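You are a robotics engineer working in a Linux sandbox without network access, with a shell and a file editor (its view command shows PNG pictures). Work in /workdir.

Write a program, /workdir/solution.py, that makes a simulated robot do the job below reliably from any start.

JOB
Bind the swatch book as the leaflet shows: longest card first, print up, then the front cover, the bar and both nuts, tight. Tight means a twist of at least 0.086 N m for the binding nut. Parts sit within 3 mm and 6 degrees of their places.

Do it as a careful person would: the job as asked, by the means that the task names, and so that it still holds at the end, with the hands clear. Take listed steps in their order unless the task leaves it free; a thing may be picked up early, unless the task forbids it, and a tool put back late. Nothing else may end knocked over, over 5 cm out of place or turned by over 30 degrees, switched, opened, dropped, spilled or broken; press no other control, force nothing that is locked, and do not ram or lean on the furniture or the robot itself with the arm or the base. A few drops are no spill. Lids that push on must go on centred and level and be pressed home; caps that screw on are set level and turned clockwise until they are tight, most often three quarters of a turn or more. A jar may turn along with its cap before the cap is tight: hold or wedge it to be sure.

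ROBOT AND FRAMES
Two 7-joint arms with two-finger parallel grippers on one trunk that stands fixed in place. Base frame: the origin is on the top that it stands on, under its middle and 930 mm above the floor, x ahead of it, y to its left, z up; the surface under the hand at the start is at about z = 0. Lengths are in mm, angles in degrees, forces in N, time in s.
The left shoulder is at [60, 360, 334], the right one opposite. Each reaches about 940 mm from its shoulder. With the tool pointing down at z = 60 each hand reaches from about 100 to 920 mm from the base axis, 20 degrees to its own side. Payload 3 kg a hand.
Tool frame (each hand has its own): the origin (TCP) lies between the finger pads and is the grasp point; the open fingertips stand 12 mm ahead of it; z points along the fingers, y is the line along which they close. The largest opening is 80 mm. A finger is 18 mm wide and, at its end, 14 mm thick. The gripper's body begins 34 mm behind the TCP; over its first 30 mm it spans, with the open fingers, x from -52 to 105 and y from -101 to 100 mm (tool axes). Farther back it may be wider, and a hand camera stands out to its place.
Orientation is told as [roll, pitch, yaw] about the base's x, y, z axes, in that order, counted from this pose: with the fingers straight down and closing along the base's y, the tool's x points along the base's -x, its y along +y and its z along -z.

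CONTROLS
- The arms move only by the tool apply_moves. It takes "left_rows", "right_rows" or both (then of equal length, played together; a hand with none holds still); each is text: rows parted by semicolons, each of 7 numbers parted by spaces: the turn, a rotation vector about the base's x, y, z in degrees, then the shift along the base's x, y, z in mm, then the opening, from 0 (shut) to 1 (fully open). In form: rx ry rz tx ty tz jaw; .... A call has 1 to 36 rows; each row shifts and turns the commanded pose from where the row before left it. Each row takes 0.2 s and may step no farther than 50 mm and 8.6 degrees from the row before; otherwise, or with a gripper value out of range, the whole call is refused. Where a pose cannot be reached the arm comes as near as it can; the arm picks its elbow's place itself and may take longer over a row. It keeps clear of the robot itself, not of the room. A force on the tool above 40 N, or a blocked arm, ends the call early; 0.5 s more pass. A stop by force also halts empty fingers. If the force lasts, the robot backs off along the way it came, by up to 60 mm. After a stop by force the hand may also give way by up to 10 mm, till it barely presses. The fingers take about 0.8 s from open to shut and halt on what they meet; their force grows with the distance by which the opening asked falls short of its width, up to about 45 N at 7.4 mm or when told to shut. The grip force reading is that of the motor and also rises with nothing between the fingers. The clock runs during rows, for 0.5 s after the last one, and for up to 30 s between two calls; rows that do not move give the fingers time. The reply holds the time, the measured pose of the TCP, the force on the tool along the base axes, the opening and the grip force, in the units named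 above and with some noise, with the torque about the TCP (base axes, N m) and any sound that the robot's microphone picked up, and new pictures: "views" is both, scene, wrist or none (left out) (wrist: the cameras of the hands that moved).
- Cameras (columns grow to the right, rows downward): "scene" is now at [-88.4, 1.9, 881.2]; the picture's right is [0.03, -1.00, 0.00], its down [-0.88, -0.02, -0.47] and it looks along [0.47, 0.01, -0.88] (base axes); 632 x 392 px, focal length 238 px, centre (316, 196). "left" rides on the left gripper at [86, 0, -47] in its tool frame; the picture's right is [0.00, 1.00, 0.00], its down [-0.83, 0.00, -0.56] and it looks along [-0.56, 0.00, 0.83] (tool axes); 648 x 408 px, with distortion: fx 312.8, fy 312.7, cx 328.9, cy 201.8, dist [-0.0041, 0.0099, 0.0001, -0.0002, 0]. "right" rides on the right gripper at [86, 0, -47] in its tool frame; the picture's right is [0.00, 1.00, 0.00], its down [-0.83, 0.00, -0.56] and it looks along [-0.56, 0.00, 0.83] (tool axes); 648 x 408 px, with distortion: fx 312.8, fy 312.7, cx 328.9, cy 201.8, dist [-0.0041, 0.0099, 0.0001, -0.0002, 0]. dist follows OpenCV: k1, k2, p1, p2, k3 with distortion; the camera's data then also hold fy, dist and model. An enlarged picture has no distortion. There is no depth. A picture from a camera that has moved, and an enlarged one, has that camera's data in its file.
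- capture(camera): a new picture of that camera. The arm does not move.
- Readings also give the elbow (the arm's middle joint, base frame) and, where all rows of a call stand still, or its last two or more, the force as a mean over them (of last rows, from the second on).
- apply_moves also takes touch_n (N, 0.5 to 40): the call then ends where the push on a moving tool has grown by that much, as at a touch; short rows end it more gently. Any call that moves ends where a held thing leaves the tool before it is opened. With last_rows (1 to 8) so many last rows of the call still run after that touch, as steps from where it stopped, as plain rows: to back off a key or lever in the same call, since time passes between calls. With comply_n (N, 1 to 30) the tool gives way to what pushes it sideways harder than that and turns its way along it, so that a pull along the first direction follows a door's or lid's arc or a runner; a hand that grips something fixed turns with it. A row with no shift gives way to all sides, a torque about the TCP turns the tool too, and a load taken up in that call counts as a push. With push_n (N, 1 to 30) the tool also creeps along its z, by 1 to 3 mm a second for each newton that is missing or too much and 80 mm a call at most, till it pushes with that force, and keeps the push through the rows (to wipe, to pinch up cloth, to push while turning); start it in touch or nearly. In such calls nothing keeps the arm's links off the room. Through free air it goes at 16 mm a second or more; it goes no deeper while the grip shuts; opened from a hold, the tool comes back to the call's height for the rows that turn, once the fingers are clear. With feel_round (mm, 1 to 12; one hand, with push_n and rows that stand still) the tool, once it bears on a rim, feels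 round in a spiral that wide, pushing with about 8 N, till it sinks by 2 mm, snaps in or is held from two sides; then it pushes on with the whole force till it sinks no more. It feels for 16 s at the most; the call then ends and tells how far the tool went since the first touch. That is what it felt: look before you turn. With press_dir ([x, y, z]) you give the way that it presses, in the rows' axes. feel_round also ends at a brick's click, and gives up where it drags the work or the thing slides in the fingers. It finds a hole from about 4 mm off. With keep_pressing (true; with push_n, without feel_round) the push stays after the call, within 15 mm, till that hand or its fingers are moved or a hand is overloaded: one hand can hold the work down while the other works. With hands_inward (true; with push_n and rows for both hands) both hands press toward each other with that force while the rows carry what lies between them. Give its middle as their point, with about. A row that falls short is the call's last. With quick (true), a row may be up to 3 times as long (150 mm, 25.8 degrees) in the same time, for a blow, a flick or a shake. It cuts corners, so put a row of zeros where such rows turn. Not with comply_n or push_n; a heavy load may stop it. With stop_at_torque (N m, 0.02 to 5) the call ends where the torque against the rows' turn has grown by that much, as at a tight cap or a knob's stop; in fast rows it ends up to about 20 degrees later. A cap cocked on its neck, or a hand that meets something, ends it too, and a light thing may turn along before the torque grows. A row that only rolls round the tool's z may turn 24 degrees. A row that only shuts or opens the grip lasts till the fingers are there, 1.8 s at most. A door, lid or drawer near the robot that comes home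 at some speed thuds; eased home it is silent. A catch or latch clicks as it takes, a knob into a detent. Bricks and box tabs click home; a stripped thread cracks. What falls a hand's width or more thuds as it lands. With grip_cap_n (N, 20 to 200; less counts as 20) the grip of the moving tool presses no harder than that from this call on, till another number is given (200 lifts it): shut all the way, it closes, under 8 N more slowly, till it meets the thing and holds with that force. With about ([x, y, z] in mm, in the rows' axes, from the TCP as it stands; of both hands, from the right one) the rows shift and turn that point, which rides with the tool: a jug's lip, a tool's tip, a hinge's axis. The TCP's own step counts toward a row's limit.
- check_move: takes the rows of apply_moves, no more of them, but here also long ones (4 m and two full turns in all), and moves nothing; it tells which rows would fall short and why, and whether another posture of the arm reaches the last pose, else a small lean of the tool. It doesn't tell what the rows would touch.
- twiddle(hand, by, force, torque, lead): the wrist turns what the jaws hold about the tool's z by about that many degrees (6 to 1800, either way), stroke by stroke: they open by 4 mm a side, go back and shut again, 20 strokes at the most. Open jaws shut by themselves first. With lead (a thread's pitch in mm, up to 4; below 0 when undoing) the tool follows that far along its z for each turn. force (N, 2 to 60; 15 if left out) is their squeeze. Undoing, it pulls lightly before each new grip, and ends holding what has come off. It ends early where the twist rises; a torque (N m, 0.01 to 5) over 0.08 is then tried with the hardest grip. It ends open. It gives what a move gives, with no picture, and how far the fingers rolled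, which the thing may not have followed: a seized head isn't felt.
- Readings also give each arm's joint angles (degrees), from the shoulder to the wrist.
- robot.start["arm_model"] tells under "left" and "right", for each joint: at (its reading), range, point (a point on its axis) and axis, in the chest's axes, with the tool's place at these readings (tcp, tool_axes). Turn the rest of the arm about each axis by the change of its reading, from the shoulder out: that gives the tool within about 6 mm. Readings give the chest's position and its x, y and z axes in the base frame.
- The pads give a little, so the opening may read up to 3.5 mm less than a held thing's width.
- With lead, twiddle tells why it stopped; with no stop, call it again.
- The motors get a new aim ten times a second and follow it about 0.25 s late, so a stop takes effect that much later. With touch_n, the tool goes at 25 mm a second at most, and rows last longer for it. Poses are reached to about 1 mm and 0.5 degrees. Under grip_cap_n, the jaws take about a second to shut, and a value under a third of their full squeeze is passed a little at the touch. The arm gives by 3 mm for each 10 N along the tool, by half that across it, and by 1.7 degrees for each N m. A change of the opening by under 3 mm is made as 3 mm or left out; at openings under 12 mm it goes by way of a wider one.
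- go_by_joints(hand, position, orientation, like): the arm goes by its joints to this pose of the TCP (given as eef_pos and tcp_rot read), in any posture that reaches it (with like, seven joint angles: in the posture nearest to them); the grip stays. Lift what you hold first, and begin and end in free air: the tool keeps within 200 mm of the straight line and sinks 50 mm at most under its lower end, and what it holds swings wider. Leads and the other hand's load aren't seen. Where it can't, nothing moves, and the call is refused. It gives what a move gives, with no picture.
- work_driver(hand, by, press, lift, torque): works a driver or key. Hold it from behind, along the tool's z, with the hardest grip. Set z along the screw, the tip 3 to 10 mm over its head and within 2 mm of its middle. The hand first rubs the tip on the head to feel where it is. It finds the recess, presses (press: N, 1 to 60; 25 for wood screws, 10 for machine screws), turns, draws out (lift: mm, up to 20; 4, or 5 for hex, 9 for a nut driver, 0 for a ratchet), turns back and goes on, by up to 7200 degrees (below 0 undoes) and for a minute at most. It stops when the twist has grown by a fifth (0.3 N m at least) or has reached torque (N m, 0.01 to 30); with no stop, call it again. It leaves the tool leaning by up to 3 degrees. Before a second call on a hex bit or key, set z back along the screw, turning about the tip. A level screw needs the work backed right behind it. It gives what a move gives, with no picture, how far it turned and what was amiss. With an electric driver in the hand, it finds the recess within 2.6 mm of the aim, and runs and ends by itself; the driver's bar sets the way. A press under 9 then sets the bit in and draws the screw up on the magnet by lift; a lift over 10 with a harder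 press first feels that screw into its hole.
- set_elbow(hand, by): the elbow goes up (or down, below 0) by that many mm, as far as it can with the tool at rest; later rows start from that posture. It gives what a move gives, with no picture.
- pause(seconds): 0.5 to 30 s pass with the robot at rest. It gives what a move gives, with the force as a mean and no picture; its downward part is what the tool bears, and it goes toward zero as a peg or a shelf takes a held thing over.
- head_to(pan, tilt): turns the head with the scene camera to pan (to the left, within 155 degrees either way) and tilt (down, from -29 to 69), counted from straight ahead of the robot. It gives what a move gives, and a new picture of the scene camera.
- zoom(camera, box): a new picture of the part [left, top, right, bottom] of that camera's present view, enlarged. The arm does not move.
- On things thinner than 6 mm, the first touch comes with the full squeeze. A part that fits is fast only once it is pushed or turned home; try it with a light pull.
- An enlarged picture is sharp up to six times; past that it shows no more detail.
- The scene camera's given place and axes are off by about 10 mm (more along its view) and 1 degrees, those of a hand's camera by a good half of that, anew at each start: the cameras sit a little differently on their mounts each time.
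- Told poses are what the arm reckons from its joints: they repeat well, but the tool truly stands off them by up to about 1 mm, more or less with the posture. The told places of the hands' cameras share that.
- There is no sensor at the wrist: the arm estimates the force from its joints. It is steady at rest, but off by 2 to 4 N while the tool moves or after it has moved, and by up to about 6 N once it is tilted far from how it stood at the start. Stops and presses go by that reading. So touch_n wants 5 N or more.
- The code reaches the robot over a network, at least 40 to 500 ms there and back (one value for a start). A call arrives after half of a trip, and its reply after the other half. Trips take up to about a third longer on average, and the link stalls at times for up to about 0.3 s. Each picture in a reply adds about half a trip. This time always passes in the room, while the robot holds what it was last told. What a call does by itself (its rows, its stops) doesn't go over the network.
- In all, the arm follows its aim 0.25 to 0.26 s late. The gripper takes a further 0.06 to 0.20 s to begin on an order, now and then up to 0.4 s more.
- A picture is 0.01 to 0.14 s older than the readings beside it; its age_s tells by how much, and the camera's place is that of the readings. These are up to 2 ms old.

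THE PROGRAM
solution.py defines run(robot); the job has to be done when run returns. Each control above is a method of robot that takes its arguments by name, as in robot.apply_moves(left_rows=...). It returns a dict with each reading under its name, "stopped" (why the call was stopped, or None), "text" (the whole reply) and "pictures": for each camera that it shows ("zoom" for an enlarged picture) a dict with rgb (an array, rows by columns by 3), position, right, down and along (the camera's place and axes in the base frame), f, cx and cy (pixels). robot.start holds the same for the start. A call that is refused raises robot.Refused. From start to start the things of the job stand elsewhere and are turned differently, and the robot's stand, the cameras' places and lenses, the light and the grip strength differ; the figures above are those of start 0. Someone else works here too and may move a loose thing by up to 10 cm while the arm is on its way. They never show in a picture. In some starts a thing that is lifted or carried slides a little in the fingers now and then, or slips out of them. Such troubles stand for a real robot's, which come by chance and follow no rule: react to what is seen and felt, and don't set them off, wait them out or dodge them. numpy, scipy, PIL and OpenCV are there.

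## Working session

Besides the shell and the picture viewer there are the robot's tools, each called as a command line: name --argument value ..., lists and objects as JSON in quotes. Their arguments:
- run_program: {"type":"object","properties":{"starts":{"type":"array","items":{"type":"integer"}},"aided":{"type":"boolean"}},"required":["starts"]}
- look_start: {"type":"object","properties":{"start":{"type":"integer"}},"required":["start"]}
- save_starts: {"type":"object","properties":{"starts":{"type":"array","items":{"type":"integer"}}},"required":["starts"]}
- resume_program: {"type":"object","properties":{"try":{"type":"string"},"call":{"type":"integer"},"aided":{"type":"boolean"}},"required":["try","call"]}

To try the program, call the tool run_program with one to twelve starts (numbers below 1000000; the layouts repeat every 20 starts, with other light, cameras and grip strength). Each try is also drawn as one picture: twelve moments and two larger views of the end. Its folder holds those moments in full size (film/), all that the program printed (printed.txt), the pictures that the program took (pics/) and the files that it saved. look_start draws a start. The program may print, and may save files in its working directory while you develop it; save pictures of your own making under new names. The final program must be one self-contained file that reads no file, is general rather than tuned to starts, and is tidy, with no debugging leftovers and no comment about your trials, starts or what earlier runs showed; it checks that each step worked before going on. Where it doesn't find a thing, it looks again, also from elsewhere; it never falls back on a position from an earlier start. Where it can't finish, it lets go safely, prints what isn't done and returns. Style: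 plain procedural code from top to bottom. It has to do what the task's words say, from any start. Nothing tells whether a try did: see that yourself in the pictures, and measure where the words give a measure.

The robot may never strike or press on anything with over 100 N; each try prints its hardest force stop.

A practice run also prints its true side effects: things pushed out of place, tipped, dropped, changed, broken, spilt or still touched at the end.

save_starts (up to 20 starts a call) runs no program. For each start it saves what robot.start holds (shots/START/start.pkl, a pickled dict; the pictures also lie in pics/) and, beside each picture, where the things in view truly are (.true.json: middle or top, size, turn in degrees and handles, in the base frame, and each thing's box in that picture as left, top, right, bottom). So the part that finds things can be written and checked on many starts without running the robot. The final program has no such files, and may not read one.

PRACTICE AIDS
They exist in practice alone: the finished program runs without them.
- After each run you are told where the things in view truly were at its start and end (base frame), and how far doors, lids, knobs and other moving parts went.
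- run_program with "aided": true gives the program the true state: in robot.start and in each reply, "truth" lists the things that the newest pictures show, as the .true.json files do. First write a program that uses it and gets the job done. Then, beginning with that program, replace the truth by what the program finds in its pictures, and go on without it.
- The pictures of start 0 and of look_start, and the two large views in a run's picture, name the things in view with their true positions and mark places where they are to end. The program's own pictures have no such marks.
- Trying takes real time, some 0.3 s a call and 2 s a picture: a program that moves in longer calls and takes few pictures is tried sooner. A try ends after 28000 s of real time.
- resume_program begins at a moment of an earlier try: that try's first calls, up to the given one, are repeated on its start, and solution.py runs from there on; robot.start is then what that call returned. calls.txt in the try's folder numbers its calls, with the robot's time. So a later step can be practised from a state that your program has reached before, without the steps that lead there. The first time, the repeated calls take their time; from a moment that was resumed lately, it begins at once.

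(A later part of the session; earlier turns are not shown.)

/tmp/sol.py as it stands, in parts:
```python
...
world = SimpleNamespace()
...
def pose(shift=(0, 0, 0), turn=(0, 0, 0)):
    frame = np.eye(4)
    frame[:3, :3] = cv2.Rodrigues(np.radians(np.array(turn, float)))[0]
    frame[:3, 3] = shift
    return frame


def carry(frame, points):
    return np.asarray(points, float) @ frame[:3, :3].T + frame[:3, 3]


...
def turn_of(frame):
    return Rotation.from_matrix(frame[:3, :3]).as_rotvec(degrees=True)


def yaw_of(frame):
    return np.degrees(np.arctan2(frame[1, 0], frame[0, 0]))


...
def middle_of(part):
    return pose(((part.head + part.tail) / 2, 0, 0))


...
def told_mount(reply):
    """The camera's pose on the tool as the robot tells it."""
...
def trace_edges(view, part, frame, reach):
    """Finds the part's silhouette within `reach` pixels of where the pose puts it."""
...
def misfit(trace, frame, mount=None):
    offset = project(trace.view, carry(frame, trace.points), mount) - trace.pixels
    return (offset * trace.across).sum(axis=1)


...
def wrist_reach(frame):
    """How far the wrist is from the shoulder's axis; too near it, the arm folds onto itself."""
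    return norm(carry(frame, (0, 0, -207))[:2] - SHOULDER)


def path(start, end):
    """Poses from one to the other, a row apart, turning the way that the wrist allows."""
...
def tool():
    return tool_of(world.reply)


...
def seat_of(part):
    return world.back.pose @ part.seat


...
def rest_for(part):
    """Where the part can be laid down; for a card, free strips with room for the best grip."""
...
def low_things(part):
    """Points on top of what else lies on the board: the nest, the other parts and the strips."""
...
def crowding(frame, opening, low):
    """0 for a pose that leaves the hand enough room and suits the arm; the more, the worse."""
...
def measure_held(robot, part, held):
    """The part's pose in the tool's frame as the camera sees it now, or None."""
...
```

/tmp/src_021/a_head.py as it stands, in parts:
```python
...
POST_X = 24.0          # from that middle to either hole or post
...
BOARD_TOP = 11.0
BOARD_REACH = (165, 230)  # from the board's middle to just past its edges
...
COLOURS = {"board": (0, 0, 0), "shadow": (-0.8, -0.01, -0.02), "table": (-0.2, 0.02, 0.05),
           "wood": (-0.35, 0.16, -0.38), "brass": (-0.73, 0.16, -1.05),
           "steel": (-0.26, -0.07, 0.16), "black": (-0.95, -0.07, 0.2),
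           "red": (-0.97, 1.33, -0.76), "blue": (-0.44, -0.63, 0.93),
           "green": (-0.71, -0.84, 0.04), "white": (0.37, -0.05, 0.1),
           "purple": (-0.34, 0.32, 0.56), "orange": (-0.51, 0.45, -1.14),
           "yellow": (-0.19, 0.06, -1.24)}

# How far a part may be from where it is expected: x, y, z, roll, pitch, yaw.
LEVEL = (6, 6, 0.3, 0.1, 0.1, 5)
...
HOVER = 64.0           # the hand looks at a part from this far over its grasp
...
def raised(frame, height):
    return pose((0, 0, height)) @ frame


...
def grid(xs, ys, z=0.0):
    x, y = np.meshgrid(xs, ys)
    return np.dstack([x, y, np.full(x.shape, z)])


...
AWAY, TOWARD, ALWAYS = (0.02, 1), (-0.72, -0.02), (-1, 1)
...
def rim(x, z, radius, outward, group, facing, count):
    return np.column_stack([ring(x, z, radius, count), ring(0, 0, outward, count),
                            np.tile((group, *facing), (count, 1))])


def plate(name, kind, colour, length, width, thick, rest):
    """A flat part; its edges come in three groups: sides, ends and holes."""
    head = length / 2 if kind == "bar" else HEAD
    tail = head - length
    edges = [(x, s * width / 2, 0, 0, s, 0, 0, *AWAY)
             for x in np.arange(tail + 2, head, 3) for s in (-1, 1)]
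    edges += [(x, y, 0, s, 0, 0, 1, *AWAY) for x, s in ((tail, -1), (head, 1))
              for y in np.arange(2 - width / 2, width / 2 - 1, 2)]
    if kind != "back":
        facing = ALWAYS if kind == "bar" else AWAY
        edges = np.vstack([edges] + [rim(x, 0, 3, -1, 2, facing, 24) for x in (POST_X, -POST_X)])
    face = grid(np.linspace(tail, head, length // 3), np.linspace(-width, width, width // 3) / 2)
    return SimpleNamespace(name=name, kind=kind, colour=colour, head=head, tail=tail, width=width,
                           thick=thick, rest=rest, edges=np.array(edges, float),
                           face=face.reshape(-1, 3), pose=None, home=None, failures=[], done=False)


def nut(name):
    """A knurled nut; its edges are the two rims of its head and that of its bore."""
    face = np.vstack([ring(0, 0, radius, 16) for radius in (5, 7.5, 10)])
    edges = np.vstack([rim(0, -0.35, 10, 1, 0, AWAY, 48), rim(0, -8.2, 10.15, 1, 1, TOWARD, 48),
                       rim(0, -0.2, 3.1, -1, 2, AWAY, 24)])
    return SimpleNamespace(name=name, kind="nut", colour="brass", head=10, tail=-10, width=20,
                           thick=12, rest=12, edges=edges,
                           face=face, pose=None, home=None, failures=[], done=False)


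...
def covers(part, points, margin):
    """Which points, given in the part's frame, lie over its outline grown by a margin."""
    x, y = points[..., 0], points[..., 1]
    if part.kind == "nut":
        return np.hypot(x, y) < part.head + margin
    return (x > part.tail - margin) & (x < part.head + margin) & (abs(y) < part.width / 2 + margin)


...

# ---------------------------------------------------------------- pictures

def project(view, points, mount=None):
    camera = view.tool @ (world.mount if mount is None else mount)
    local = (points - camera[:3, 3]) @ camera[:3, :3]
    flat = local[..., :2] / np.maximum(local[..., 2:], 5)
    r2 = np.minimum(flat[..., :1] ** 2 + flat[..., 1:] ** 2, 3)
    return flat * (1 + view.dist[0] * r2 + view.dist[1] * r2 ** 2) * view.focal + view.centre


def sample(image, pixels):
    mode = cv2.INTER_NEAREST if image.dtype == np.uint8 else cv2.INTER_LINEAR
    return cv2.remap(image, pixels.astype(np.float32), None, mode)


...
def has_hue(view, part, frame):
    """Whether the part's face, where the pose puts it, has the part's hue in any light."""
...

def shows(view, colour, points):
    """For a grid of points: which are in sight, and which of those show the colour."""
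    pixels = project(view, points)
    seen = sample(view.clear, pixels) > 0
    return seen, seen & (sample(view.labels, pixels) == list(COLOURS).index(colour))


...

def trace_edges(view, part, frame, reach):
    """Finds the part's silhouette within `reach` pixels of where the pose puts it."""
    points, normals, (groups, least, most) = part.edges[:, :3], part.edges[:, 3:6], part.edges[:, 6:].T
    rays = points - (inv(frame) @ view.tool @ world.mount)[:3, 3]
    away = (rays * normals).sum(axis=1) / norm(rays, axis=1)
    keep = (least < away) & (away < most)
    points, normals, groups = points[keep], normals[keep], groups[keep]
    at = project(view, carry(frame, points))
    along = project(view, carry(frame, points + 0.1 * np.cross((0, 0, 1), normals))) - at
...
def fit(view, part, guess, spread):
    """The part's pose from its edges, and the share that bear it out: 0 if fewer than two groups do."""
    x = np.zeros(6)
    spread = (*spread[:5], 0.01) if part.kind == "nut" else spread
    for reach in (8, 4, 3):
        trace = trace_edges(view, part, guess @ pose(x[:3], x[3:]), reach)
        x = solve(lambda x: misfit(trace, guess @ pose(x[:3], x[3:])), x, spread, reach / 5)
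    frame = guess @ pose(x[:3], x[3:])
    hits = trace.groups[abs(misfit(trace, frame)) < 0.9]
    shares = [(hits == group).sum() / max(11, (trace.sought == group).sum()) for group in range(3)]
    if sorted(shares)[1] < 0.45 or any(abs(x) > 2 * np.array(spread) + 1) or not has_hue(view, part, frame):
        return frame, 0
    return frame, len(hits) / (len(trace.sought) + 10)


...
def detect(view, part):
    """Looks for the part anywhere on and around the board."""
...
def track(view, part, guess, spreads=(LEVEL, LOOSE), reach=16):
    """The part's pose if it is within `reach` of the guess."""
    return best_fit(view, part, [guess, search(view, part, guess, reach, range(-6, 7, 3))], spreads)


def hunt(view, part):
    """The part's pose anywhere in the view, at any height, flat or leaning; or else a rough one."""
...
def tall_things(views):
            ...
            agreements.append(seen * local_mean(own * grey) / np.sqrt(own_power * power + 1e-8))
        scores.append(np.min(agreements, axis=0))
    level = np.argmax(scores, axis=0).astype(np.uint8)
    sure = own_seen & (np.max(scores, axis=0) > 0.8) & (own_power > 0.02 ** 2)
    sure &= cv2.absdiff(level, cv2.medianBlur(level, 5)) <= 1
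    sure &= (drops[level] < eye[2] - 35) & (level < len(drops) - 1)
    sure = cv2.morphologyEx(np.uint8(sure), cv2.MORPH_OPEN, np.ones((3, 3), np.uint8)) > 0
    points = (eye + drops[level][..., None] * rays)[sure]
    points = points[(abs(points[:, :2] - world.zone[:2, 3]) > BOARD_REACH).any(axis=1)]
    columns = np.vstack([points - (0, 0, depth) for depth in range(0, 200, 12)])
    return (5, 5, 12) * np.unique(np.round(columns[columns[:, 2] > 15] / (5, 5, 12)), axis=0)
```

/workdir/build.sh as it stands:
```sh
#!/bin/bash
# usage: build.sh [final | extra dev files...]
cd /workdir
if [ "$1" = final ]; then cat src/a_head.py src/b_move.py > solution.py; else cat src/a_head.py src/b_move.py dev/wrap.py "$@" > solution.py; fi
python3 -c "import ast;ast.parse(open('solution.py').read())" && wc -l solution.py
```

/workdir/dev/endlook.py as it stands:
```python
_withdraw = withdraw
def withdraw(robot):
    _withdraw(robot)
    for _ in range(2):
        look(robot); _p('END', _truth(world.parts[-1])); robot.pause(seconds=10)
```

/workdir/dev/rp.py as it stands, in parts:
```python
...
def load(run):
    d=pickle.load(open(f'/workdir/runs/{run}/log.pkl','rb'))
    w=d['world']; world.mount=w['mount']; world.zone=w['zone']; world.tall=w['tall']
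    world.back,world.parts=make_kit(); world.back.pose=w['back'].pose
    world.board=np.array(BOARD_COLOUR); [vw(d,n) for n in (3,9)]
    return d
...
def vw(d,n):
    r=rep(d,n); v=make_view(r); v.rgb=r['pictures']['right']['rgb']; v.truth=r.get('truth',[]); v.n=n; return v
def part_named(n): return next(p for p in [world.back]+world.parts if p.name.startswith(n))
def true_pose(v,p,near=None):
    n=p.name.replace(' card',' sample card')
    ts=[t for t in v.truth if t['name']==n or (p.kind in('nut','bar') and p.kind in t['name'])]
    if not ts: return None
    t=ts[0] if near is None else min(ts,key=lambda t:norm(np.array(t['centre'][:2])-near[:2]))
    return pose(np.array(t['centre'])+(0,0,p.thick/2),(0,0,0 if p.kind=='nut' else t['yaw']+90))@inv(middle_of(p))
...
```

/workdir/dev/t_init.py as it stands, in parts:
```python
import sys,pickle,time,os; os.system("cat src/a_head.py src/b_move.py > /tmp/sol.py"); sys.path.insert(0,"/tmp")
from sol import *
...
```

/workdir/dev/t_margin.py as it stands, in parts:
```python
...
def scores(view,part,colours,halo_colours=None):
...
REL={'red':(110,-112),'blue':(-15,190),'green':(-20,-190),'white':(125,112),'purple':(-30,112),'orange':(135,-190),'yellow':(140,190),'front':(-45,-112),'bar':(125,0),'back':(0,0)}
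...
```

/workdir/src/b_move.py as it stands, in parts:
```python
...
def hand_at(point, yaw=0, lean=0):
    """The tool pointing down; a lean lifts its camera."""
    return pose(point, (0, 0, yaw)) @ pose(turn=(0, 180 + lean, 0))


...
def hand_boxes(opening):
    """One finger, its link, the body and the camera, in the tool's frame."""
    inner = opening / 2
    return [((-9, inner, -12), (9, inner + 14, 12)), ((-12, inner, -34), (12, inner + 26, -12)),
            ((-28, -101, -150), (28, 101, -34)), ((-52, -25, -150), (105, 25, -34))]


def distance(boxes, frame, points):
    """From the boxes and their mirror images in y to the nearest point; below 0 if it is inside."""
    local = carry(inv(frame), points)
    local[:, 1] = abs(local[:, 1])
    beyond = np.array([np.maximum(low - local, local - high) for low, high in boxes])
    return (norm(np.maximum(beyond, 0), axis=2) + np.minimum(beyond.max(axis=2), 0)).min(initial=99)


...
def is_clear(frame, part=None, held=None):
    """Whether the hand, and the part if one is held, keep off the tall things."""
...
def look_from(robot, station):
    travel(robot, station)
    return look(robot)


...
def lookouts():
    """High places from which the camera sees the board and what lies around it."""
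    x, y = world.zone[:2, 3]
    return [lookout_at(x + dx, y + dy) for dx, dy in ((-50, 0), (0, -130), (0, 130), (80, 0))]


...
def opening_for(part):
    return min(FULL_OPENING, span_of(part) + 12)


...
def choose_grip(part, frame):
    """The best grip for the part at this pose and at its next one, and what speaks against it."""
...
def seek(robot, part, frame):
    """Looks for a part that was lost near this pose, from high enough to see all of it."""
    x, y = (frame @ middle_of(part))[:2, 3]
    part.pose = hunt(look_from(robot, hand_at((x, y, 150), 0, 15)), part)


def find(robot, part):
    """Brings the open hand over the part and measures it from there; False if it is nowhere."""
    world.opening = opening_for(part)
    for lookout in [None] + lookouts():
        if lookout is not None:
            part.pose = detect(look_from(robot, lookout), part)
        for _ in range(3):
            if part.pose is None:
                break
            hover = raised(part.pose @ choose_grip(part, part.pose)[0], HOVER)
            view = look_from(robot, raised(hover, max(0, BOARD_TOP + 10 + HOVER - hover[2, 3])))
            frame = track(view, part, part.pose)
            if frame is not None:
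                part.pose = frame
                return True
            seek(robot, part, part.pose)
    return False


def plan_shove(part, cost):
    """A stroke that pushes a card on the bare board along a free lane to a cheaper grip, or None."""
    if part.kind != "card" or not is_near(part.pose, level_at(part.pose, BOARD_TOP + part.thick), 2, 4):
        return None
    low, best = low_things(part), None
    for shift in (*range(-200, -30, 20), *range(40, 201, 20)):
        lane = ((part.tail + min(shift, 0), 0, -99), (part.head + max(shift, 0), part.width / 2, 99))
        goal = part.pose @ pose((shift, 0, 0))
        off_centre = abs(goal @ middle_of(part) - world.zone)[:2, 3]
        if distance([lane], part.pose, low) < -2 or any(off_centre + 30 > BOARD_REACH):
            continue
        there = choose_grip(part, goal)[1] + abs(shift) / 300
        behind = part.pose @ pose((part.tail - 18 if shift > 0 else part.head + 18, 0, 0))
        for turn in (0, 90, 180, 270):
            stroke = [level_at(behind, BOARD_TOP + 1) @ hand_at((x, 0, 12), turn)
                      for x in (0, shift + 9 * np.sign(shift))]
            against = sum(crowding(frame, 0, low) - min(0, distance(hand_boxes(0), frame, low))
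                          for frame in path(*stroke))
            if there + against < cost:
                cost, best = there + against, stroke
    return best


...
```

```bash
cd /workdir && export OMP_NUM_THREADS=1 && ls shots | wc -l && cat > /tmp/b.py <<'EOF'
import sys,glob; sys.path.insert(0,'/workdir/dev')
from rp import *
rows=[]
for f in sorted(glob.glob('/workdir/shots/*/start.pkl'))+sorted(glob.glob('/workdir/runs/*/log.pkl')):
    s=pickle.load(open(f,'rb')); s=s.get('start',s)
    pic=s['pictures']['right']; m=told_mount(s)
    l=carry(inv(m),(0,0,5.5)); r=l[1]/l[2]*pic.get('fy',pic['f'])+pic['cy']
    rows.append((round(r),round(pic['f']),round(pic['cy']),*m[:3,3].round(),round(np.degrees(np.arctan2(-m[0,2],m[2,2]))),pic['rgb'].shape[0],f.split('/')[-2]))
rows=sorted(rows)
for r in rows[:3]+rows[-8:]: print(*r)
print(np.array([r[:7] for r in rows]).min(0),np.array([r[:7] for r in rows]).max(0),np.array([r[:7] for r in rows]).std(0))
EOF
python3 /tmp/b.py
cat > dev/t_bar2.py <<'EOF'
import sys,glob; sys.path.insert(0,'/workdir/dev')
from rp import *
for f in sorted(glob.glob('/workdir/runs/*/trace.txt')):
    run=f.split('/')[-2]
    T=open(f).read()
    if 'place =========== bar' not in T or 'place =========== front cover' not in T: continue
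    try: d=load(run)
    except Exception as e: continue
    p=part_named('bar')
    L=T.split('place =========== front cover')[1].split('place =')[0]
    out=[]
    for m in re.finditer(r"#(\d+) \S+ apply_m 1 \{'views.*\n +(track bar|measure_held) \[([^]]*)\] \[([^]]*)\]",L):
        v=vw(d,int(m[1])); fr=pose(list(map(float,m[3].split()))); fr[:3,:3]=Rotation.from_euler('xyz',list(map(float,m[4].split())),degrees=True).as_matrix()
        if m[2]=='measure_held': fr=v.tool@inv(fr@pose(turn=(0,180,0)))
        t=trace_edges(v,p,fr,4); e=misfit(t,fr); h=t.groups==2
        vert=abs(t.across[:,1])>.7
        out.append(m[2][0]+f"{e[h&vert].mean():5.1f}{e[h&~vert].mean():5.1f}")
    print(run[:3]+run[9:],'|'.join(out[:6]),flush=True)
EOF
timeout 550 python3 dev/t_bar2.py 2>&1 | grep -v Warn
```

```text
20
340 313 202 84.0 -0.0 -47.0 34 408 012_start35
340 313 202 85.0 -1.0 -47.0 34 408 012_start36
340 313 202 85.0 -1.0 -47.0 34 408 13
345 313 202 87.0 1.0 -47.0 34 408 17
346 313 202 87.0 -0.0 -47.0 34 408 011_start7
346 313 202 87.0 -0.0 -47.0 34 408 1
346 313 202 87.0 -0.0 -47.0 34 408 7
347 313 202 87.0 -0.0 -47.0 34 408 022_start118
349 313 202 84.0 1.0 -44.0 34 408 3
349 313 202 84.0 1.0 -44.0 34 408 8
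355 313 202 82.0 0.0 -42.0 34 408 015_start41
[340. 313. 202.  82.  -1. -48.  34.] [355. 313. 202.  87.   1. -42.  34.] [2.3  0.   0.   0.98 0.82 0.78 0.  ]
01541 t -0.1 -0.0|t  0.1  0.3|t  0.4  0.5|t  0.5  0.4|t  0.9  0.5|t  1.2  0.3
01542 t  0.0  0.2|t  0.2  0.2|t  0.6  0.5|t  0.6  0.5|t  1.1  0.7|t  1.6  0.2
01544 t  0.1  0.2|t -0.2  0.1|t  0.1  0.2|t  0.4  0.5|t  0.4  0.6|t  0.9  0.7
01646 t -0.1  0.1|t  0.2  0.3|m  0.5  0.8|m  0.6  0.6|m  1.4  1.0|t  0.8  0.5
01647 t -0.0  0.2|t  0.0  0.4|m  0.5  0.5|m  0.6  0.5|m  1.2  0.7|t  1.0  0.1
01649 t  0.1  0.2|t  0.2  0.3|m  0.6  0.7|m  0.7  0.7|m  1.0  0.7|t  1.0  0.3
01650 t  0.1  0.1|t  0.3  0.3|m  0.6  0.6|m  0.6  0.7|m  0.3  1.2|t  1.5  0.7
01651 t  0.2  0.2|t  0.3  0.4|m  0.5  0.4|m  0.6  0.4|m  1.6  0.1|t  1.4 -0.0
01972 t  0.0  0.2|t  0.2  0.4|t  0.0  0.2|t  0.3  0.3|m  0.6  0.6|m  0.6  0.7
02062 t  0.0  0.2|t  0.1  0.2|m  0.4  0.4|m  0.6  0.3|m  1.0  0.6|t  1.5  0.1
02064 t  0.1  0.1|t  0.2  0.2|t  0.0  0.2|t  0.2  0.2|t  0.1  0.1|t  0.3  0.3
02092 t  0.1  0.1|t  0.2  0.3|t  0.0  0.1|t  0.4  0.2|m  0.6  0.5|m  0.6  0.4
022103 t  0.0  0.1|t  0.2  0.3|m  0.5  0.6|m  0.6  0.6|m  0.9  0.5|t  1.8  0.6
022108 t  0.1  0.2|t  0.3  0.3|m  0.6  0.6|m  0.7  0.5|m  1.0  0.9|t  1.9  0.8
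022109 t  0.0  0.0|t  0.2  0.3|t -0.1  0.1|t  0.1  0.4|t -0.1  0.1|t  0.1  0.3
022111 t  0.0  0.0|t  0.1  0.2|m  0.5  0.3|m  0.5  0.3|m  1.0  0.2|t  1.3  0.2
022113 t  0.1  0.2|t  0.1  0.5|m  0.6  0.4|m  0.6  0.4|m  0.5  0.2|t  1.2 -0.2
022118 t  0.2  0.2|t  0.3  0.4|m  0.6  0.6|m  0.7  0.6|m  0.4  1.1|t  1.1  0.7
```

```bash
cd /workdir && export OMP_NUM_THREADS=1 && cat > dev/t_margin2.py <<'EOF'
import sys,glob; sys.path.insert(0,'/workdir/dev')
from t_margin import *
W=['brass','orange','wood','yellow']
res={}
for f in sorted(glob.glob('/workdir/runs/*/log.pkl')):
    run=f.split('/')[-2]
    try: d=load(run)
    except Exception as e: continue
    b=(world.back.pose@middle_of(world.back))[:2,3]
    v=vw(d,3)
    for name,rel in list(REL.items())+[('outer',None)]:
        p=part_named(name)
        sc,xy=scores(v,p,[p.colour],W if rel is None else None)
        if rel is None:
            near=(abs(xy[...,0]-b[0]-170)<40)&(abs(xy[...,1]-b[1])<75)
            s=np.where(near,sc,-9); i=np.unravel_index(s.argmax(),s.shape); s=np.where(norm(xy-xy[i],axis=2)>18,s,-9)
        else:
            near=norm(xy-b-rel,axis=2)<(60 if name!='bar' else 40); s=np.where(near,sc,-9)
        fs=np.where(near,-9,sc); j=np.unravel_index(fs.argmax(),s.shape)
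        res.setdefault(name,[]).append((round(float(s.max()-fs.max()),2),round(float(s.max()),2),run[:3]+'_'+run[9:],int(xy[j][0]-b[0]),int(xy[j][1]-b[1])))
for k,r in res.items(): print(k,sorted(r)[:4])
EOF
timeout 570 python3 dev/t_margin2.py 2>&1 | grep -v Warn
```

```text
red [(0.57, 1.44, '022_111', 170, -111), (0.66, 1.53, '021_95', 170, -110), (0.69, 1.56, '019_75', 171, -111), (0.8, 1.56, '020_92', 172, -110)]
blue [(0.88, 1.57, '018_48', 45, 190), (0.89, 1.57, '020_62', 45, 189), (0.91, 1.56, '020_64', 45, 191), (0.91, 1.57, '019_72', -75, 190)]
green [(0.74, 1.57, '016_49', 206, -312), (0.76, 1.57, '020_62', 210, -329), (0.76, 1.57, '022_108', 210, -328), (0.78, 1.54, '019_72', 173, -313)]
white [(0.43, 1.37, '022_118', 279, -23), (0.53, 1.58, '020_62', 312, -29), (0.53, 1.59, '018_48', 300, -31), (0.54, 1.57, '014_40', 297, -41)]
purple [(1.11, 1.57, '016_47', 30, 112), (1.12, 1.57, '019_75', 30, 113), (1.12, 1.59, '018_48', 30, 112), (1.13, 1.57, '020_76', 30, 110)]
orange [(0.86, 1.25, '015_41', -49, -304), (0.93, 1.47, '016_50', 194, -196), (0.97, 1.45, '022_111', 197, -189), (1.04, 1.53, '020_76', 195, -186)]
yellow [(0.92, 1.25, '022_118', 201, 192), (0.94, 1.31, '020_64', 198, 176), (1.03, 1.43, '015_42', 202, 189), (1.11, 1.41, '014_40', 234, 252)]
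front [(-0.29, 1.13, '016_47', -35, -1), (-0.08, 1.33, '022_113', -39, -2), (-0.06, 1.35, '021_95', -39, 0), (-0.06, 1.35, '022_108', -35, -1)]
bar [(0.42, 1.53, '014_40', 120, 285), (0.44, 1.49, '022_103', 119, 292), (0.45, 1.4, '020_76', 114, 302), (0.45, 1.49, '018_48', 120, 292)]
back [(0.51, 1.21, '016_47', -62, -1), (0.63, 1.36, '016_52', -60, 0), (0.65, 1.37, '018_52', -61, 0), (0.65, 1.4, '021_95', -60, 0)]
outer [(0.24, 1.03, '022_109', 296, -108), (0.42, 1.23, '022_111', 155, -276), (0.44, 0.99, '018_45', 141, -278), (0.46, 1.33, '020_92', 205, -275)]
```

```bash
cd /workdir && export OMP_NUM_THREADS=1 && python3 - <<'EOF'
s = open('src/a_head.py').read()
def rep(a, b):
    global s
    assert s.count(a) == 1, (s.count(a), a)
    s = s.replace(a, b)
rep('''        facing = ALWAYS if kind == "bar" else AWAY
        edges = np.vstack([edges] + [rim(x, 0, 3, -1, 2, facing, 24) for x in (POST_X, -POST_X)])
''', '''        bore, facing = (3.12, ALWAYS) if kind == "bar" else (3, AWAY)
        edges = np.vstack([edges] + [rim(x, 0, bore, -1, 2, facing, 24) for x in (POST_X, -POST_X)])
''')
rep('''    return SimpleNamespace(name=name, kind=kind, colour=colour, head=head, tail=tail, width=width,
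                           thick=thick, rest=rest, edges=np.array(edges, float),
                           face=face.reshape(-1, 3), pose=None, home=None, failures=[], done=False)
''', '''    return new_part(name=name, kind=kind, colour=colour, head=head, tail=tail, width=width,
                    thick=thick, rest=rest, edges=np.array(edges, float), face=face.reshape(-1, 3))
''')
rep('''    return SimpleNamespace(name=name, kind="nut", colour="brass", head=10, tail=-10, width=20,
                           thick=12, rest=12, edges=edges,
                           face=face, pose=None, home=None, failures=[], done=False)
''', '''    return new_part(name=name, kind="nut", colour="brass", head=10, tail=-10, width=20,
                    thick=12, rest=12, edges=edges, face=face)
''')
rep('''def plate(name, kind,''', '''def new_part(**shape):
    """`home` is where a card lay first; `misses` are vain searches and `failures` vain grasps."""
    return SimpleNamespace(**shape, pose=None, home=None, misses=[], failures=[], done=False)


def plate(name, kind,''')
rep('''# ---------------------------------------------------------------- pictures
''', '''def beyond_board(points):
    """How far each point lies beyond the board's edges; below 0 on the board."""
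    return (abs(points[..., :2] - world.zone[:2, 3]) - BOARD_REACH).max(axis=-1)


# ---------------------------------------------------------------- pictures
''')
a = s.index('def shows(view, colour, points):'); b = s.index('def trace_edges(')
s = s[:a] + '''def colour_signs(view, part, points, colours):
    """For a grid of points: 1 where it shows one of the colours, 0 where it is hidden, else -1."""
    pixels = project(view, points)
    seen = sample(view.clear, pixels) > 0
    match = seen & np.isin(sample(view.labels, pixels), [list(COLOURS).index(c) for c in colours])
    if part.kind == "nut":
        bore = int(7.5 / norm(points[0, 1] - points[0, 0]) + 0.01) | 1
        match = cv2.morphologyEx(np.uint8(match), cv2.MORPH_CLOSE, np.ones((bore, bore)))
    rays = points - (view.tool @ world.mount)[:3, 3]
    for other in [world.back] + world.parts:
        if other is not part and other.colour == part.colour and other.pose is not None:
            there = points + rays * (other.pose[2, 3] - points[..., 2:]) / rays[..., 2:]
            if other.pose[2, 3] > points[..., 2].mean() - 9 and part is not world.back:
                seen &= ~covers(other, carry(inv(other.pose), there), 3)
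    return np.float32(seen) * np.where(match, np.float32(1), np.float32(-1))


def search(view, part, around, reach, turns):
    """The pose, in the plane of `around`, at which the part's outline best fits its colour."""
    step = 3.0 if reach > 100 else 1.5
    own = int((np.hypot(part.head - part.tail, part.width) / 2 + 9) / step)
    ticks = step * np.arange(-own - int(reach / step), own + int(reach / step) + 1)
    centre = around @ middle_of(part)
    points = carry(centre, grid(ticks, ticks, -part.thick / 3))
    same = colour_signs(view, part, points, [part.colour])
    alike = colour_signs(view, part, points, BRASSY) if part.kind == "nut" else same
    doubt = np.clip(beyond_board(points) / 150, 0, 0.4)
    doubt += sum(0.6 * (norm(points[..., :2] - miss[:2, 3], axis=2) < 40) for miss in part.misses)
    patch = grid(step * np.arange(-own, own + 1), step * np.arange(-own, own + 1))
    best, found = 0.35, None
    for turn in [0] if part.kind == "nut" else turns:
        local = carry(middle_of(part) @ pose(turn=(0, 0, -turn)), patch)
        inside = np.float32(covers(part, local, -1))
        halo = np.float32(covers(part, local, 8) & ~covers(part, local, 2))
        score = cv2.filter2D(same, -1, inside / inside.sum()) - doubt
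        score -= 0.6 * cv2.filter2D(alike, -1, halo / halo.sum())
        _, top, _, (column, row) = cv2.minMaxLoc(score[own:-own, own:-own])
        if top > best:
            shift = (ticks[own + column], ticks[own + row], 0)
            best, found = top, centre @ pose(shift, (0, 0, turn)) @ inv(middle_of(part))
    return found


''' + s[b:]
rep('''           "yellow": (-0.19, 0.06, -1.24)}
''', '''           "yellow": (-0.19, 0.06, -1.24)}
BRASSY = ("brass", "wood", "orange", "yellow")  # any of these may pass for brass in the shade
''')
rep('''    """The part's pose from its edges, and the share that bear it out: 0 if fewer than two groups do."""
''', '''    """The part's pose from its edges, and the share of them that bear it out.

    That is 0 unless two groups of edges agree; where little else is in sight, the holes suffice.
    """
''')
rep('''    if sorted(shares)[1] < 0.45 or any(abs(x) > 2 * np.array(spread) + 1) or not has_hue(view, part, frame):
        return frame, 0
''', '''    only_holes = (trace.sought == 2).sum() > max(36, 3 * (trace.sought != 2).sum())
    agreed = shares[2] > 0.7 if only_holes else sorted(shares)[1] >= 0.45
    if not agreed or any(abs(x) > 2 * np.array(spread) + 1) or not has_hue(view, part, frame):
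        return frame, 0
''')
rep('''    points = points[(abs(points[:, :2] - world.zone[:2, 3]) > BOARD_REACH).any(axis=1)]
''', '''    points = points[beyond_board(points) > 0]
''')
open('src/a_head.py', 'w').write(s)

s = open('src/b_move.py').read()
rep('''        off_centre = abs(goal @ middle_of(part) - world.zone)[:2, 3]
        if distance([lane], part.pose, low) < -2 or any(off_centre + 30 > BOARD_REACH):
''', '''        if distance([lane], part.pose, low) < -2 or beyond_board((goal @ middle_of(part))[:3, 3]) > -30:
''')
rep('''    part.pose = hunt(look_from(robot, hand_at((x, y, 150), 0, 15)), part)
''', '''    station = hand_at((x, y, 150), 0, 15)
    while not is_clear(station):
        station = raised(station, 15)
    part.pose = hunt(look_from(robot, station), part)
''')
a = s.index('def find(robot, part):'); b = s.index('def plan_shove(')
s = s[:a] + '''def close_in(robot, part):
    """Brings the open hand over where the part should be; True once it is measured from there."""
    for _ in range(3):
        grasp = part.pose @ choose_grip(part, part.pose)[0]
        if distance(hand_boxes(world.opening), grasp, world.tall) < 0:
            return False
        view = look_from(robot, raised(grasp, HOVER + max(0, BOARD_TOP + 10 - grasp[2, 3])))
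        frame = track(view, part, part.pose)
        if frame is not None:
            part.pose = frame
            return True
        seek(robot, part, part.pose)
        if part.pose is None:
            break
    return False


def find(robot, part):
    """Looks for the part where it was last seen, then from one lookout after the other."""
    world.opening = opening_for(part)
    for lookout in [None] + lookouts():
        if lookout is not None:
            part.pose = detect(look_from(robot, lookout), part)
        if part.pose is not None:
            suspect = part.pose @ middle_of(part)
            if close_in(robot, part):
                part.misses = []
                return True
            part.misses.append(suspect)
    return False


''' + s[b:]
open('src/b_move.py', 'w').write(s)
EOF
grep -h "choose_grip" runs/02[02]*/trace.txt | grep -o "cost [0-9.]*" | sort -k2 -n | awk '{print $2}' | awk '{a[int($1)]++} END{for(k in a) print k, a[k]}' | sort -n | tr '\n' ';'; cat dev/t_track.py dev/t_held.py
```

```text
0 412;1 19;2 9;3 16;4 5;5 10;6 7;7 5;8 5;9 1;10 2;11 2;12 8;13 2;14 13;15 7;16 3;17 2;18 2;19 4;20 4;23 1;25 1;26 1;31 1;37 1;"""replays every track() of logged tries, from the truth perturbed"""
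import sys; sys.path.insert(0,'dev')
from rp import *
rng=np.random.default_rng(0)
def events(run):
    n=0; L=open(f'runs/{run}/trace.txt').read().split('\n')
    for i,l in enumerate(L):
        m=re.match(r'#(\d+)',l)
        if m: n=int(m.group(1))
        m=re.match(r'\s+track (\w+ ?\w*) (None|\[.*?\] \[.*?\])',l)
        if m:
            name=m.group(1).replace(' None','').strip()
            v=None if m.group(2)=='None' else np.array(re.sub(r'[\[\]]',' ',m.group(2)).split(),float)
            yield n,name,v,'measure_held' in L[i+1]
if __name__=='__main__':
  for run in sys.argv[1:]:
    d=load(run); print(run,'board',world.board); E={}
    for n,name,old,held in events(run):
        p=part_named(name); v=vw(d,n)
        if p.kind=='back': continue
        T=true_pose(v,p,None if old is None else old[:3])
        if T is None: print(n,name,'no truth'); continue
        if old is not None and p.kind=='bar' and abs((yaw_of(T)-old[5]+180)%360-180)>90: T=T@pose(turn=(0,0,180))
        g=T@pose(rng.normal(0,1,3)*(1.5,1.5,0.2),rng.normal(0,1,3)*(0,0,1))
        f=track(v,p,g)
        if f is None: print('  ',n,name,'FAIL old',old,'held',held); continue
        e=np.r_[((f@middle_of(p))-(T@middle_of(p)))[:3,3],tilt_of(f)]
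        E.setdefault((p.kind,held),[]).append(e)
        if abs(e[:3]).max()>1.8: print('  ',n,name,'err',e,held)
    for k,e in E.items(): print('  ',k,len(e),'mean',np.mean(e,0),'sd',np.std(e,0))
import sys; sys.path.insert(0,'dev')
from t_track import *
rng=np.random.default_rng(1)
for run in sys.argv[1:]:
    d=load(run); R={}
    for n,name,old,held in events(run):
        if not held or old is None or (n%3 and 'card' in name): continue
        p=part_named(name); v=vw(d,n)
        T=pose(old[:3]); T[:3,:3]=Rotation.from_euler('xyz',old[3:],degrees=True).as_matrix(); T=T@inv(middle_of(p))
        T2=best_fit(v,p,[T],[LEVEL,LOOSE])
        if T2 is None or gap(T,T2)[0]>0.7 or gap(T,T2)[1]>1.5: print(run,n,name,'refit differs',None if T2 is None else np.r_[(T2-T)[:3,3],turn_of(inv(T)@T2)])
        if T2 is None: continue
        H=inv(v.tool)@T2
        for k in range(1 if p.kind=='card' else 3):
            h=pose((rng.uniform(-7,7),0,rng.uniform(-4,4)),(0,rng.uniform(-10,10),0))@H
            sol.look=lambda r: v; world.reply=d['log'][n-1][2]
            t=time.time(); o=sol.measure_held(None,p,h)
            g=(np.nan,np.nan) if o is None else (gap(o,H)[0],tilt_of(inv(o)@H))
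            if not (g[0]<1 and g[1]<2.5): print(run,n,name,'err',np.array(g),'guess off',np.array(gap(h,H)),'%.1fs'%(time.time()-t))
            R.setdefault(p.kind,[]).append(g[0]<1)
    print(run,{k:(int(sum(v)),len(v)) for k,v in R.items()})
```

```bash
cd /workdir && export OMP_NUM_THREADS=1 && for r in 108 109 111 113 118; do grep -h "choose_grip" runs/022_start$r/trace.txt | grep -o "cost [0-9.]*" | sort -k2 -n | tail -1; done; cat > /tmp/a.py <<'EOF'
import sys,glob; sys.path.insert(0,'/workdir/dev')
from t_margin import *
d=load('022_start109'); p=part_named('bar')
for g,ns in ((197,(201,203)),(211,(215,217)),(235,(239,241)),(249,(253,255)),(263,(267,269,271,275))):
    v=vw(d,g); fr=track(v,p,true_pose(v,p)); held=inv(v.tool)@fr
    for n in ns:
        v=vw(d,n); sol.look=lambda r: v; world.reply=d['log'][n-1][2]
        o=sol.measure_held(None,p,held)
        print(n,None if o is None else (np.round((inv(held)@o)[:3,3],1),np.round(turn_of(inv(held)@o),1)))
bad=0
for f in sorted(glob.glob('/workdir/runs/*/log.pkl')):
    run=f.split('/')[-2]
    try: d=load(run)
    except Exception as e: continue
    b=(world.back.pose@middle_of(world.back))[:2,3]
    world.zone=pose((370,0,BOARD_TOP)); world.mount=told_mount(d['start']); world.back.pose=None
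    v=vw(d,3); errs=[]
    for p in [world.back]+world.parts:
        p.pose=detect(v,p)
        if p.pose is None: errs.append((p.name,None)); continue
        xy=(p.pose@middle_of(p))[:2,3]-b
        if p.kind=='nut': ok=abs(xy[0]-170)<45 and abs(xy[1])<80
        else: ok=norm(xy-REL[p.name.split()[0]])<(28 if p.kind!='bar' else 50) and (p.kind=='bar' or abs(yaw_of(p.pose))<8)
        if not ok: errs.append((p.name,xy.round(),round(yaw_of(p.pose))))
    if errs: print(run,errs)
print('done')
EOF
timeout 570 python3 /tmp/a.py
```

```text
cost 3.50
cost 4.12
cost 3.31
cost 3.53
cost 2.47
201 (array([ 0. , -0.3, -0.1]), array([-0., -0., -0.]))
203 (array([ 0. , -0.1, -0.1]), array([ 0., -0., -0.]))
215 (array([ 0.8, -0. , -0. ]), array([-0. , -0. ,  0.2]))
217 (array([0.8, 0.1, 0. ]), array([ 0. , -0. ,  0.2]))
239 (array([-0.1, -0.3, -0.1]), array([-0., -0., -0.]))
241 (array([-0.2, -0. , -2. ]), array([-1.3, -0.8,  1.2]))
253 (array([ 0.2, -0.1, -0. ]), array([-0., -0., -0.]))
255 (array([ 0.2,  0. , -0. ]), array([ 0. , -0. , -0.1]))
267 (array([0.2, 2. , 1.1]), array([ 0.8, -0.8, -1.4]))
269 (array([0.3, 1.8, 1. ]), array([ 0.6, -0.2, -2.3]))
271 (array([0.3, 1.8, 1. ]), array([ 0.6, -0.2, -2.3]))
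275 (array([0.2, 2.4, 2.5]), array([ 1.3, -1.6,  0.3]))
done
```

```bash
cd /workdir && export OMP_NUM_THREADS=1 && sed -i "s/'measure_held' in L\[i+1\]/'measure_held' in L[min(i+1,len(L)-1)]/" dev/t_track.py && timeout 570 python3 dev/t_track.py 022_start109 022_start111 022_start118 022_start108 2>&1 | cut -c1-150
```

```text
022_start109 board [ 5.21  0.07 -0.16]
   263 bar err [ 3.13  0.84 -1.17  1.96] False
   ('card', False) 28 mean [ 0.05  0.37 -0.81  0.09] sd [0.31 0.25 0.31 0.04]
   ('bar', False) 15 mean [ 0.12  0.78 -0.37  0.15] sd [0.86 0.27 0.25 0.48]
   ('nut', False) 6 mean [ 0.17  0.32 -0.18  0.01] sd [0.24 0.16 0.16 0.  ]
022_start111 board [ 5.08  0.05 -0.16]
   ('card', False) 28 mean [ 0.33  0.26 -0.63  0.08] sd [0.39 0.42 0.3  0.04]
   ('bar', False) 3 mean [ 0.07 -0.12 -0.18  0.02] sd [0.29 0.06 0.17 0.01]
   ('nut', False) 6 mean [-0.04 -0.1   0.05  0.01] sd [0.29 0.32 0.13 0.  ]
022_start118 board [ 5.22  0.09 -0.2 ]
   ('card', False) 26 mean [ 0.06 -0.11 -0.61  0.09] sd [0.3  0.19 0.3  0.05]
   ('bar', False) 3 mean [ 0.1  -0.04 -0.2   0.03] sd [0.14 0.01 0.08 0.01]
   ('nut', False) 6 mean [ 0.15  0.04 -0.02  0.  ] sd [0.21 0.31 0.12 0.  ]
022_start108 board [ 5.14  0.09 -0.22]
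   ('card', False) 26 mean [-0.19  0.09 -0.67  0.09] sd [0.37 0.32 0.31 0.04]
   ('bar', False) 3 mean [-0.1   0.22 -0.28  0.02] sd [0.21 0.26 0.17 0.01]
   ('nut', False) 6 mean [-0.3   0.18 -0.06  0.01] sd [0.32 0.36 0.2  0.  ]
```

```bash
cd /workdir && for r in 109 111 113; do awk '/choose_grip/{c=$0} /track /{ if (c!="") {split(c,a,"cost "); if (a[2]+0>0.8) print a[2]+0, $2,$3,$4,$5,$6,$7; c=""} }' runs/022_start$r/trace.txt | tr '\n' ';' | cut -c1-700; echo; done
```

```text
3.63 yellow card [415. 245.6 21.2] [;3.79 yellow card [414.7 245.5 21.5] [0.;4.12 outer nut [470.7 15.5 23.1] [-0.;2.18 outer nut [471.3 15.5 23. ];1.12 inner nut [454.9 83.4 23.1] [0.;

0.92 green card [ 305.4 -284.6 21.9];0.92 green card [ 305.4 -284.5 21.9];3.31 yellow card [464.8 94.1 21.1] [-0.;3.19 yellow card [464.6 94.1 21.3] [-0.;

3.37 yellow card [465.4 195.4 21.2] [-0.;3.53 yellow card [465.3 195.4 21.5] [-0.;
```

```bash
cd /workdir && export OMP_NUM_THREADS=1 && cat > /tmp/a.py <<'EOF'
import sys,glob; sys.path.insert(0,'/workdir/dev')
from t_margin import *
for f in sorted(glob.glob('/workdir/runs/02*/log.pkl')+glob.glob('/workdir/runs/019*/log.pkl')):
    run=f.split('/')[-2]
    try: d=load(run)
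    except Exception as e: continue
    B=world.back.pose@middle_of(world.back)
    for p in world.parts:
        if p.kind=='card':
            p.pose=pose((*(B[:2,3]+REL[p.name.split()[0]]),22))@inv(middle_of(p)); p.home=p.pose@middle_of(p)
    for p in world.parts[:6]: p.done=True; p.pose=seat_of(p)
    p=part_named('yellow'); g,c=choose_grip(p,p.pose); fr=p.pose@g; boxes=hand_boxes(60); low=low_things(p)
    print(run,g[:3,3],round(yaw_of(g)),f'{c:.2f}','tall',[round(distance([b],fr,world.tall),1) for b in boxes],'low',round(distance(boxes[1:],fr,low),1),'reach',round(wrist_reach(fr)), 'rest',round(crowding(rest_for(p)@g,60,low),2))
EOF
timeout 570 python3 /tmp/a.py 2>&1 | sed 's/np.float64//g'
```

```text
019_start61 [-54.   0.   4.] 0 3.48 tall [(18.3), (15.5), (4.8), (29.8)] low 15.4 reach 584 rest 0.0
019_start71 [-54.   0.   4.] 0 3.75 tall [(19.8), (16.6), (3.7), (26.0)] low 15.4 reach 540 rest 0.0
019_start72 [-54.   0.   4.] 0 3.68 tall [(19.5), (18.5), (4.0), (30.0)] low 15.4 reach 541 rest 0.0
019_start75 [-54.   0.   4.] 0 2.58 tall [(19.0), (20.6), (8.4), (29.9)] low 15.4 reach 541 rest 0.0
019_start78 [-54.   0.   4.] 0 2.54 tall [(19.6), (16.4), (8.6), (35.1)] low 15.4 reach 717 rest 0.0
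020_start62 [-54.   0.   4.] 0 2.53 tall [(19.4), (20.8), (8.6), (30.3)] low 15.4 reach 627 rest 0.0
020_start64 [-54.   0.   4.] 0 2.48 tall [(22.3), (21.3), (8.8), (34.5)] low 15.4 reach 672 rest 0.0
020_start76 [-54.   0.   4.] 0 3.81 tall [(22.1), (17.9), (3.5), (34.8)] low 15.4 reach 584 rest 0.0
020_start92 [-54.   0.   4.] 0 3.31 tall [(19.2), (20.5), (5.5), (30.1)] low 15.4 reach 541 rest 0.0
021_start65 [-54.   0.   4.] 0 3.84 tall [(22.6), (20.7), (3.4), (30.6)] low 15.4 reach 583 rest 0.0
021_start66 [-54.   0.   4.] 0 3.65 tall [(22.8), (18.6), (4.1), (30.1)] low 15.4 reach 627 rest 0.0
021_start95 [-54.   0.   4.] 0 3.69 tall [(22.5), (18.4), (4.0), (29.9)] low 15.4 reach 541 rest 0.0
022_start103 [-54.   0.   4.] 0 3.86 tall [(18.9), (16.0), (3.3), (30.4)] low 15.4 reach 627 rest 0.0
022_start108 [-54.   0.   4.] 0 3.74 tall [(16.6), (15.8), (3.8), (31.4)] low 15.4 reach 626 rest 0.0
022_start109 [-54.   0.   4.] 0 3.73 tall [(19.2), (14.4), (3.8), (24.9)] low 15.4 reach 652 rest 0.0
022_start111 [-54.   0.   4.] 0 3.30 tall [(19.0), (20.1), (5.5), (25.4)] low 15.4 reach 541 rest 0.0
022_start113 [-54.   0.   4.] 0 3.45 tall [(18.6), (20.2), (4.9), (29.6)] low 15.4 reach 628 rest 0.0
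022_start118 [-54.   0.   4.] 0 2.59 tall [(26.4), (22.6), (8.4), (40.4)] low 15.4 reach 717 rest 0.0
```

```bash
cd /workdir && export OMP_NUM_THREADS=1 && python3 - <<'EOF'
s = open('src/b_move.py').read()
a='''        if distance(hand_boxes(world.opening), grasp, world.tall) < 0:
'''
assert a in s
s=s.replace(a,'''        if distance(hand_boxes(world.opening), grasp, world.tall) < -6:
''')
open('src/b_move.py','w').write(s)
EOF
cat > /tmp/a.py <<'EOF'
import sys,glob; sys.path.insert(0,'/workdir/dev')
from t_margin import *
for run in ('022_start103','022_start109','022_start118','022_start111'):
    d=load(run); B=(world.back.pose@middle_of(world.back))[:2,3]
    p=part_named('inner')
    for rel in ((-42,-292),(-30,-280),(296,-108),(330,-120),(155,-276),(180,28),(220,0),(240,0),(180,100),(145,-40)):
        p.pose=pose((*(B+rel),23)); g,c=choose_grip(p,p.pose)
        print(rel,round(distance(hand_boxes(32),p.pose@g,world.tall)),round(c,1),end=' | ')
    print()
d=load('022_start103'); p=part_named('inner'); part_named('outer').pose=seat_of(part_named('outer'))
print(detect(vw(d,240),p)[:3,3])
print(hunt(vw(d,230),p))
EOF
python3 /tmp/a.py
```

```text
(-42, -292) -13 15.6 | (-30, -280) -13 14.1 | (296, -108) -27 10.6 | (330, -120) -28 10.9 | (155, -276) 23 0.0 | (180, 28) 25 0.0 | (220, 0) 0 4.1 | (240, 0) -12 7.1 | (180, 100) 25 0.0 | (145, -40) 43 0.0 | 
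(-42, -292) -12 17.9 | (-30, -280) -12 16.2 | (296, -108) -26 10.6 | (330, -120) -28 11.0 | (155, -276) 23 0.0 | (180, 28) 17 0.0 | (220, 0) 0 4.1 | (240, 0) -12 7.1 | (180, 100) 35 0.0 | (145, -40) 52 0.0 | 
(-42, -292) -13 10.9 | (-30, -280) -10 8.7 | (296, -108) -24 10.0 | (330, -120) -28 11.0 | (155, -276) 23 0.0 | (180, 28) 45 0.0 | (220, 0) 10 1.5 | (240, 0) 0 4.1 | (180, 100) 49 0.0 | (145, -40) 74 0.0 | 
(-42, -292) -13 16.6 | (-30, -280) -13 15.5 | (296, -108) -27 10.6 | (330, -120) -28 10.9 | (155, -276) 23 0.0 | (180, 28) 21 0.0 | (220, 0) 0 4.1 | (240, 0) -2 4.6 | (180, 100) 39 0.0 | (145, -40) 61 0.0 | 
[503.88 -21.94  23.  ]
None
```

```bash
cd /workdir && ./build.sh dev/endlook.py
```

```text
1147 solution.py
```

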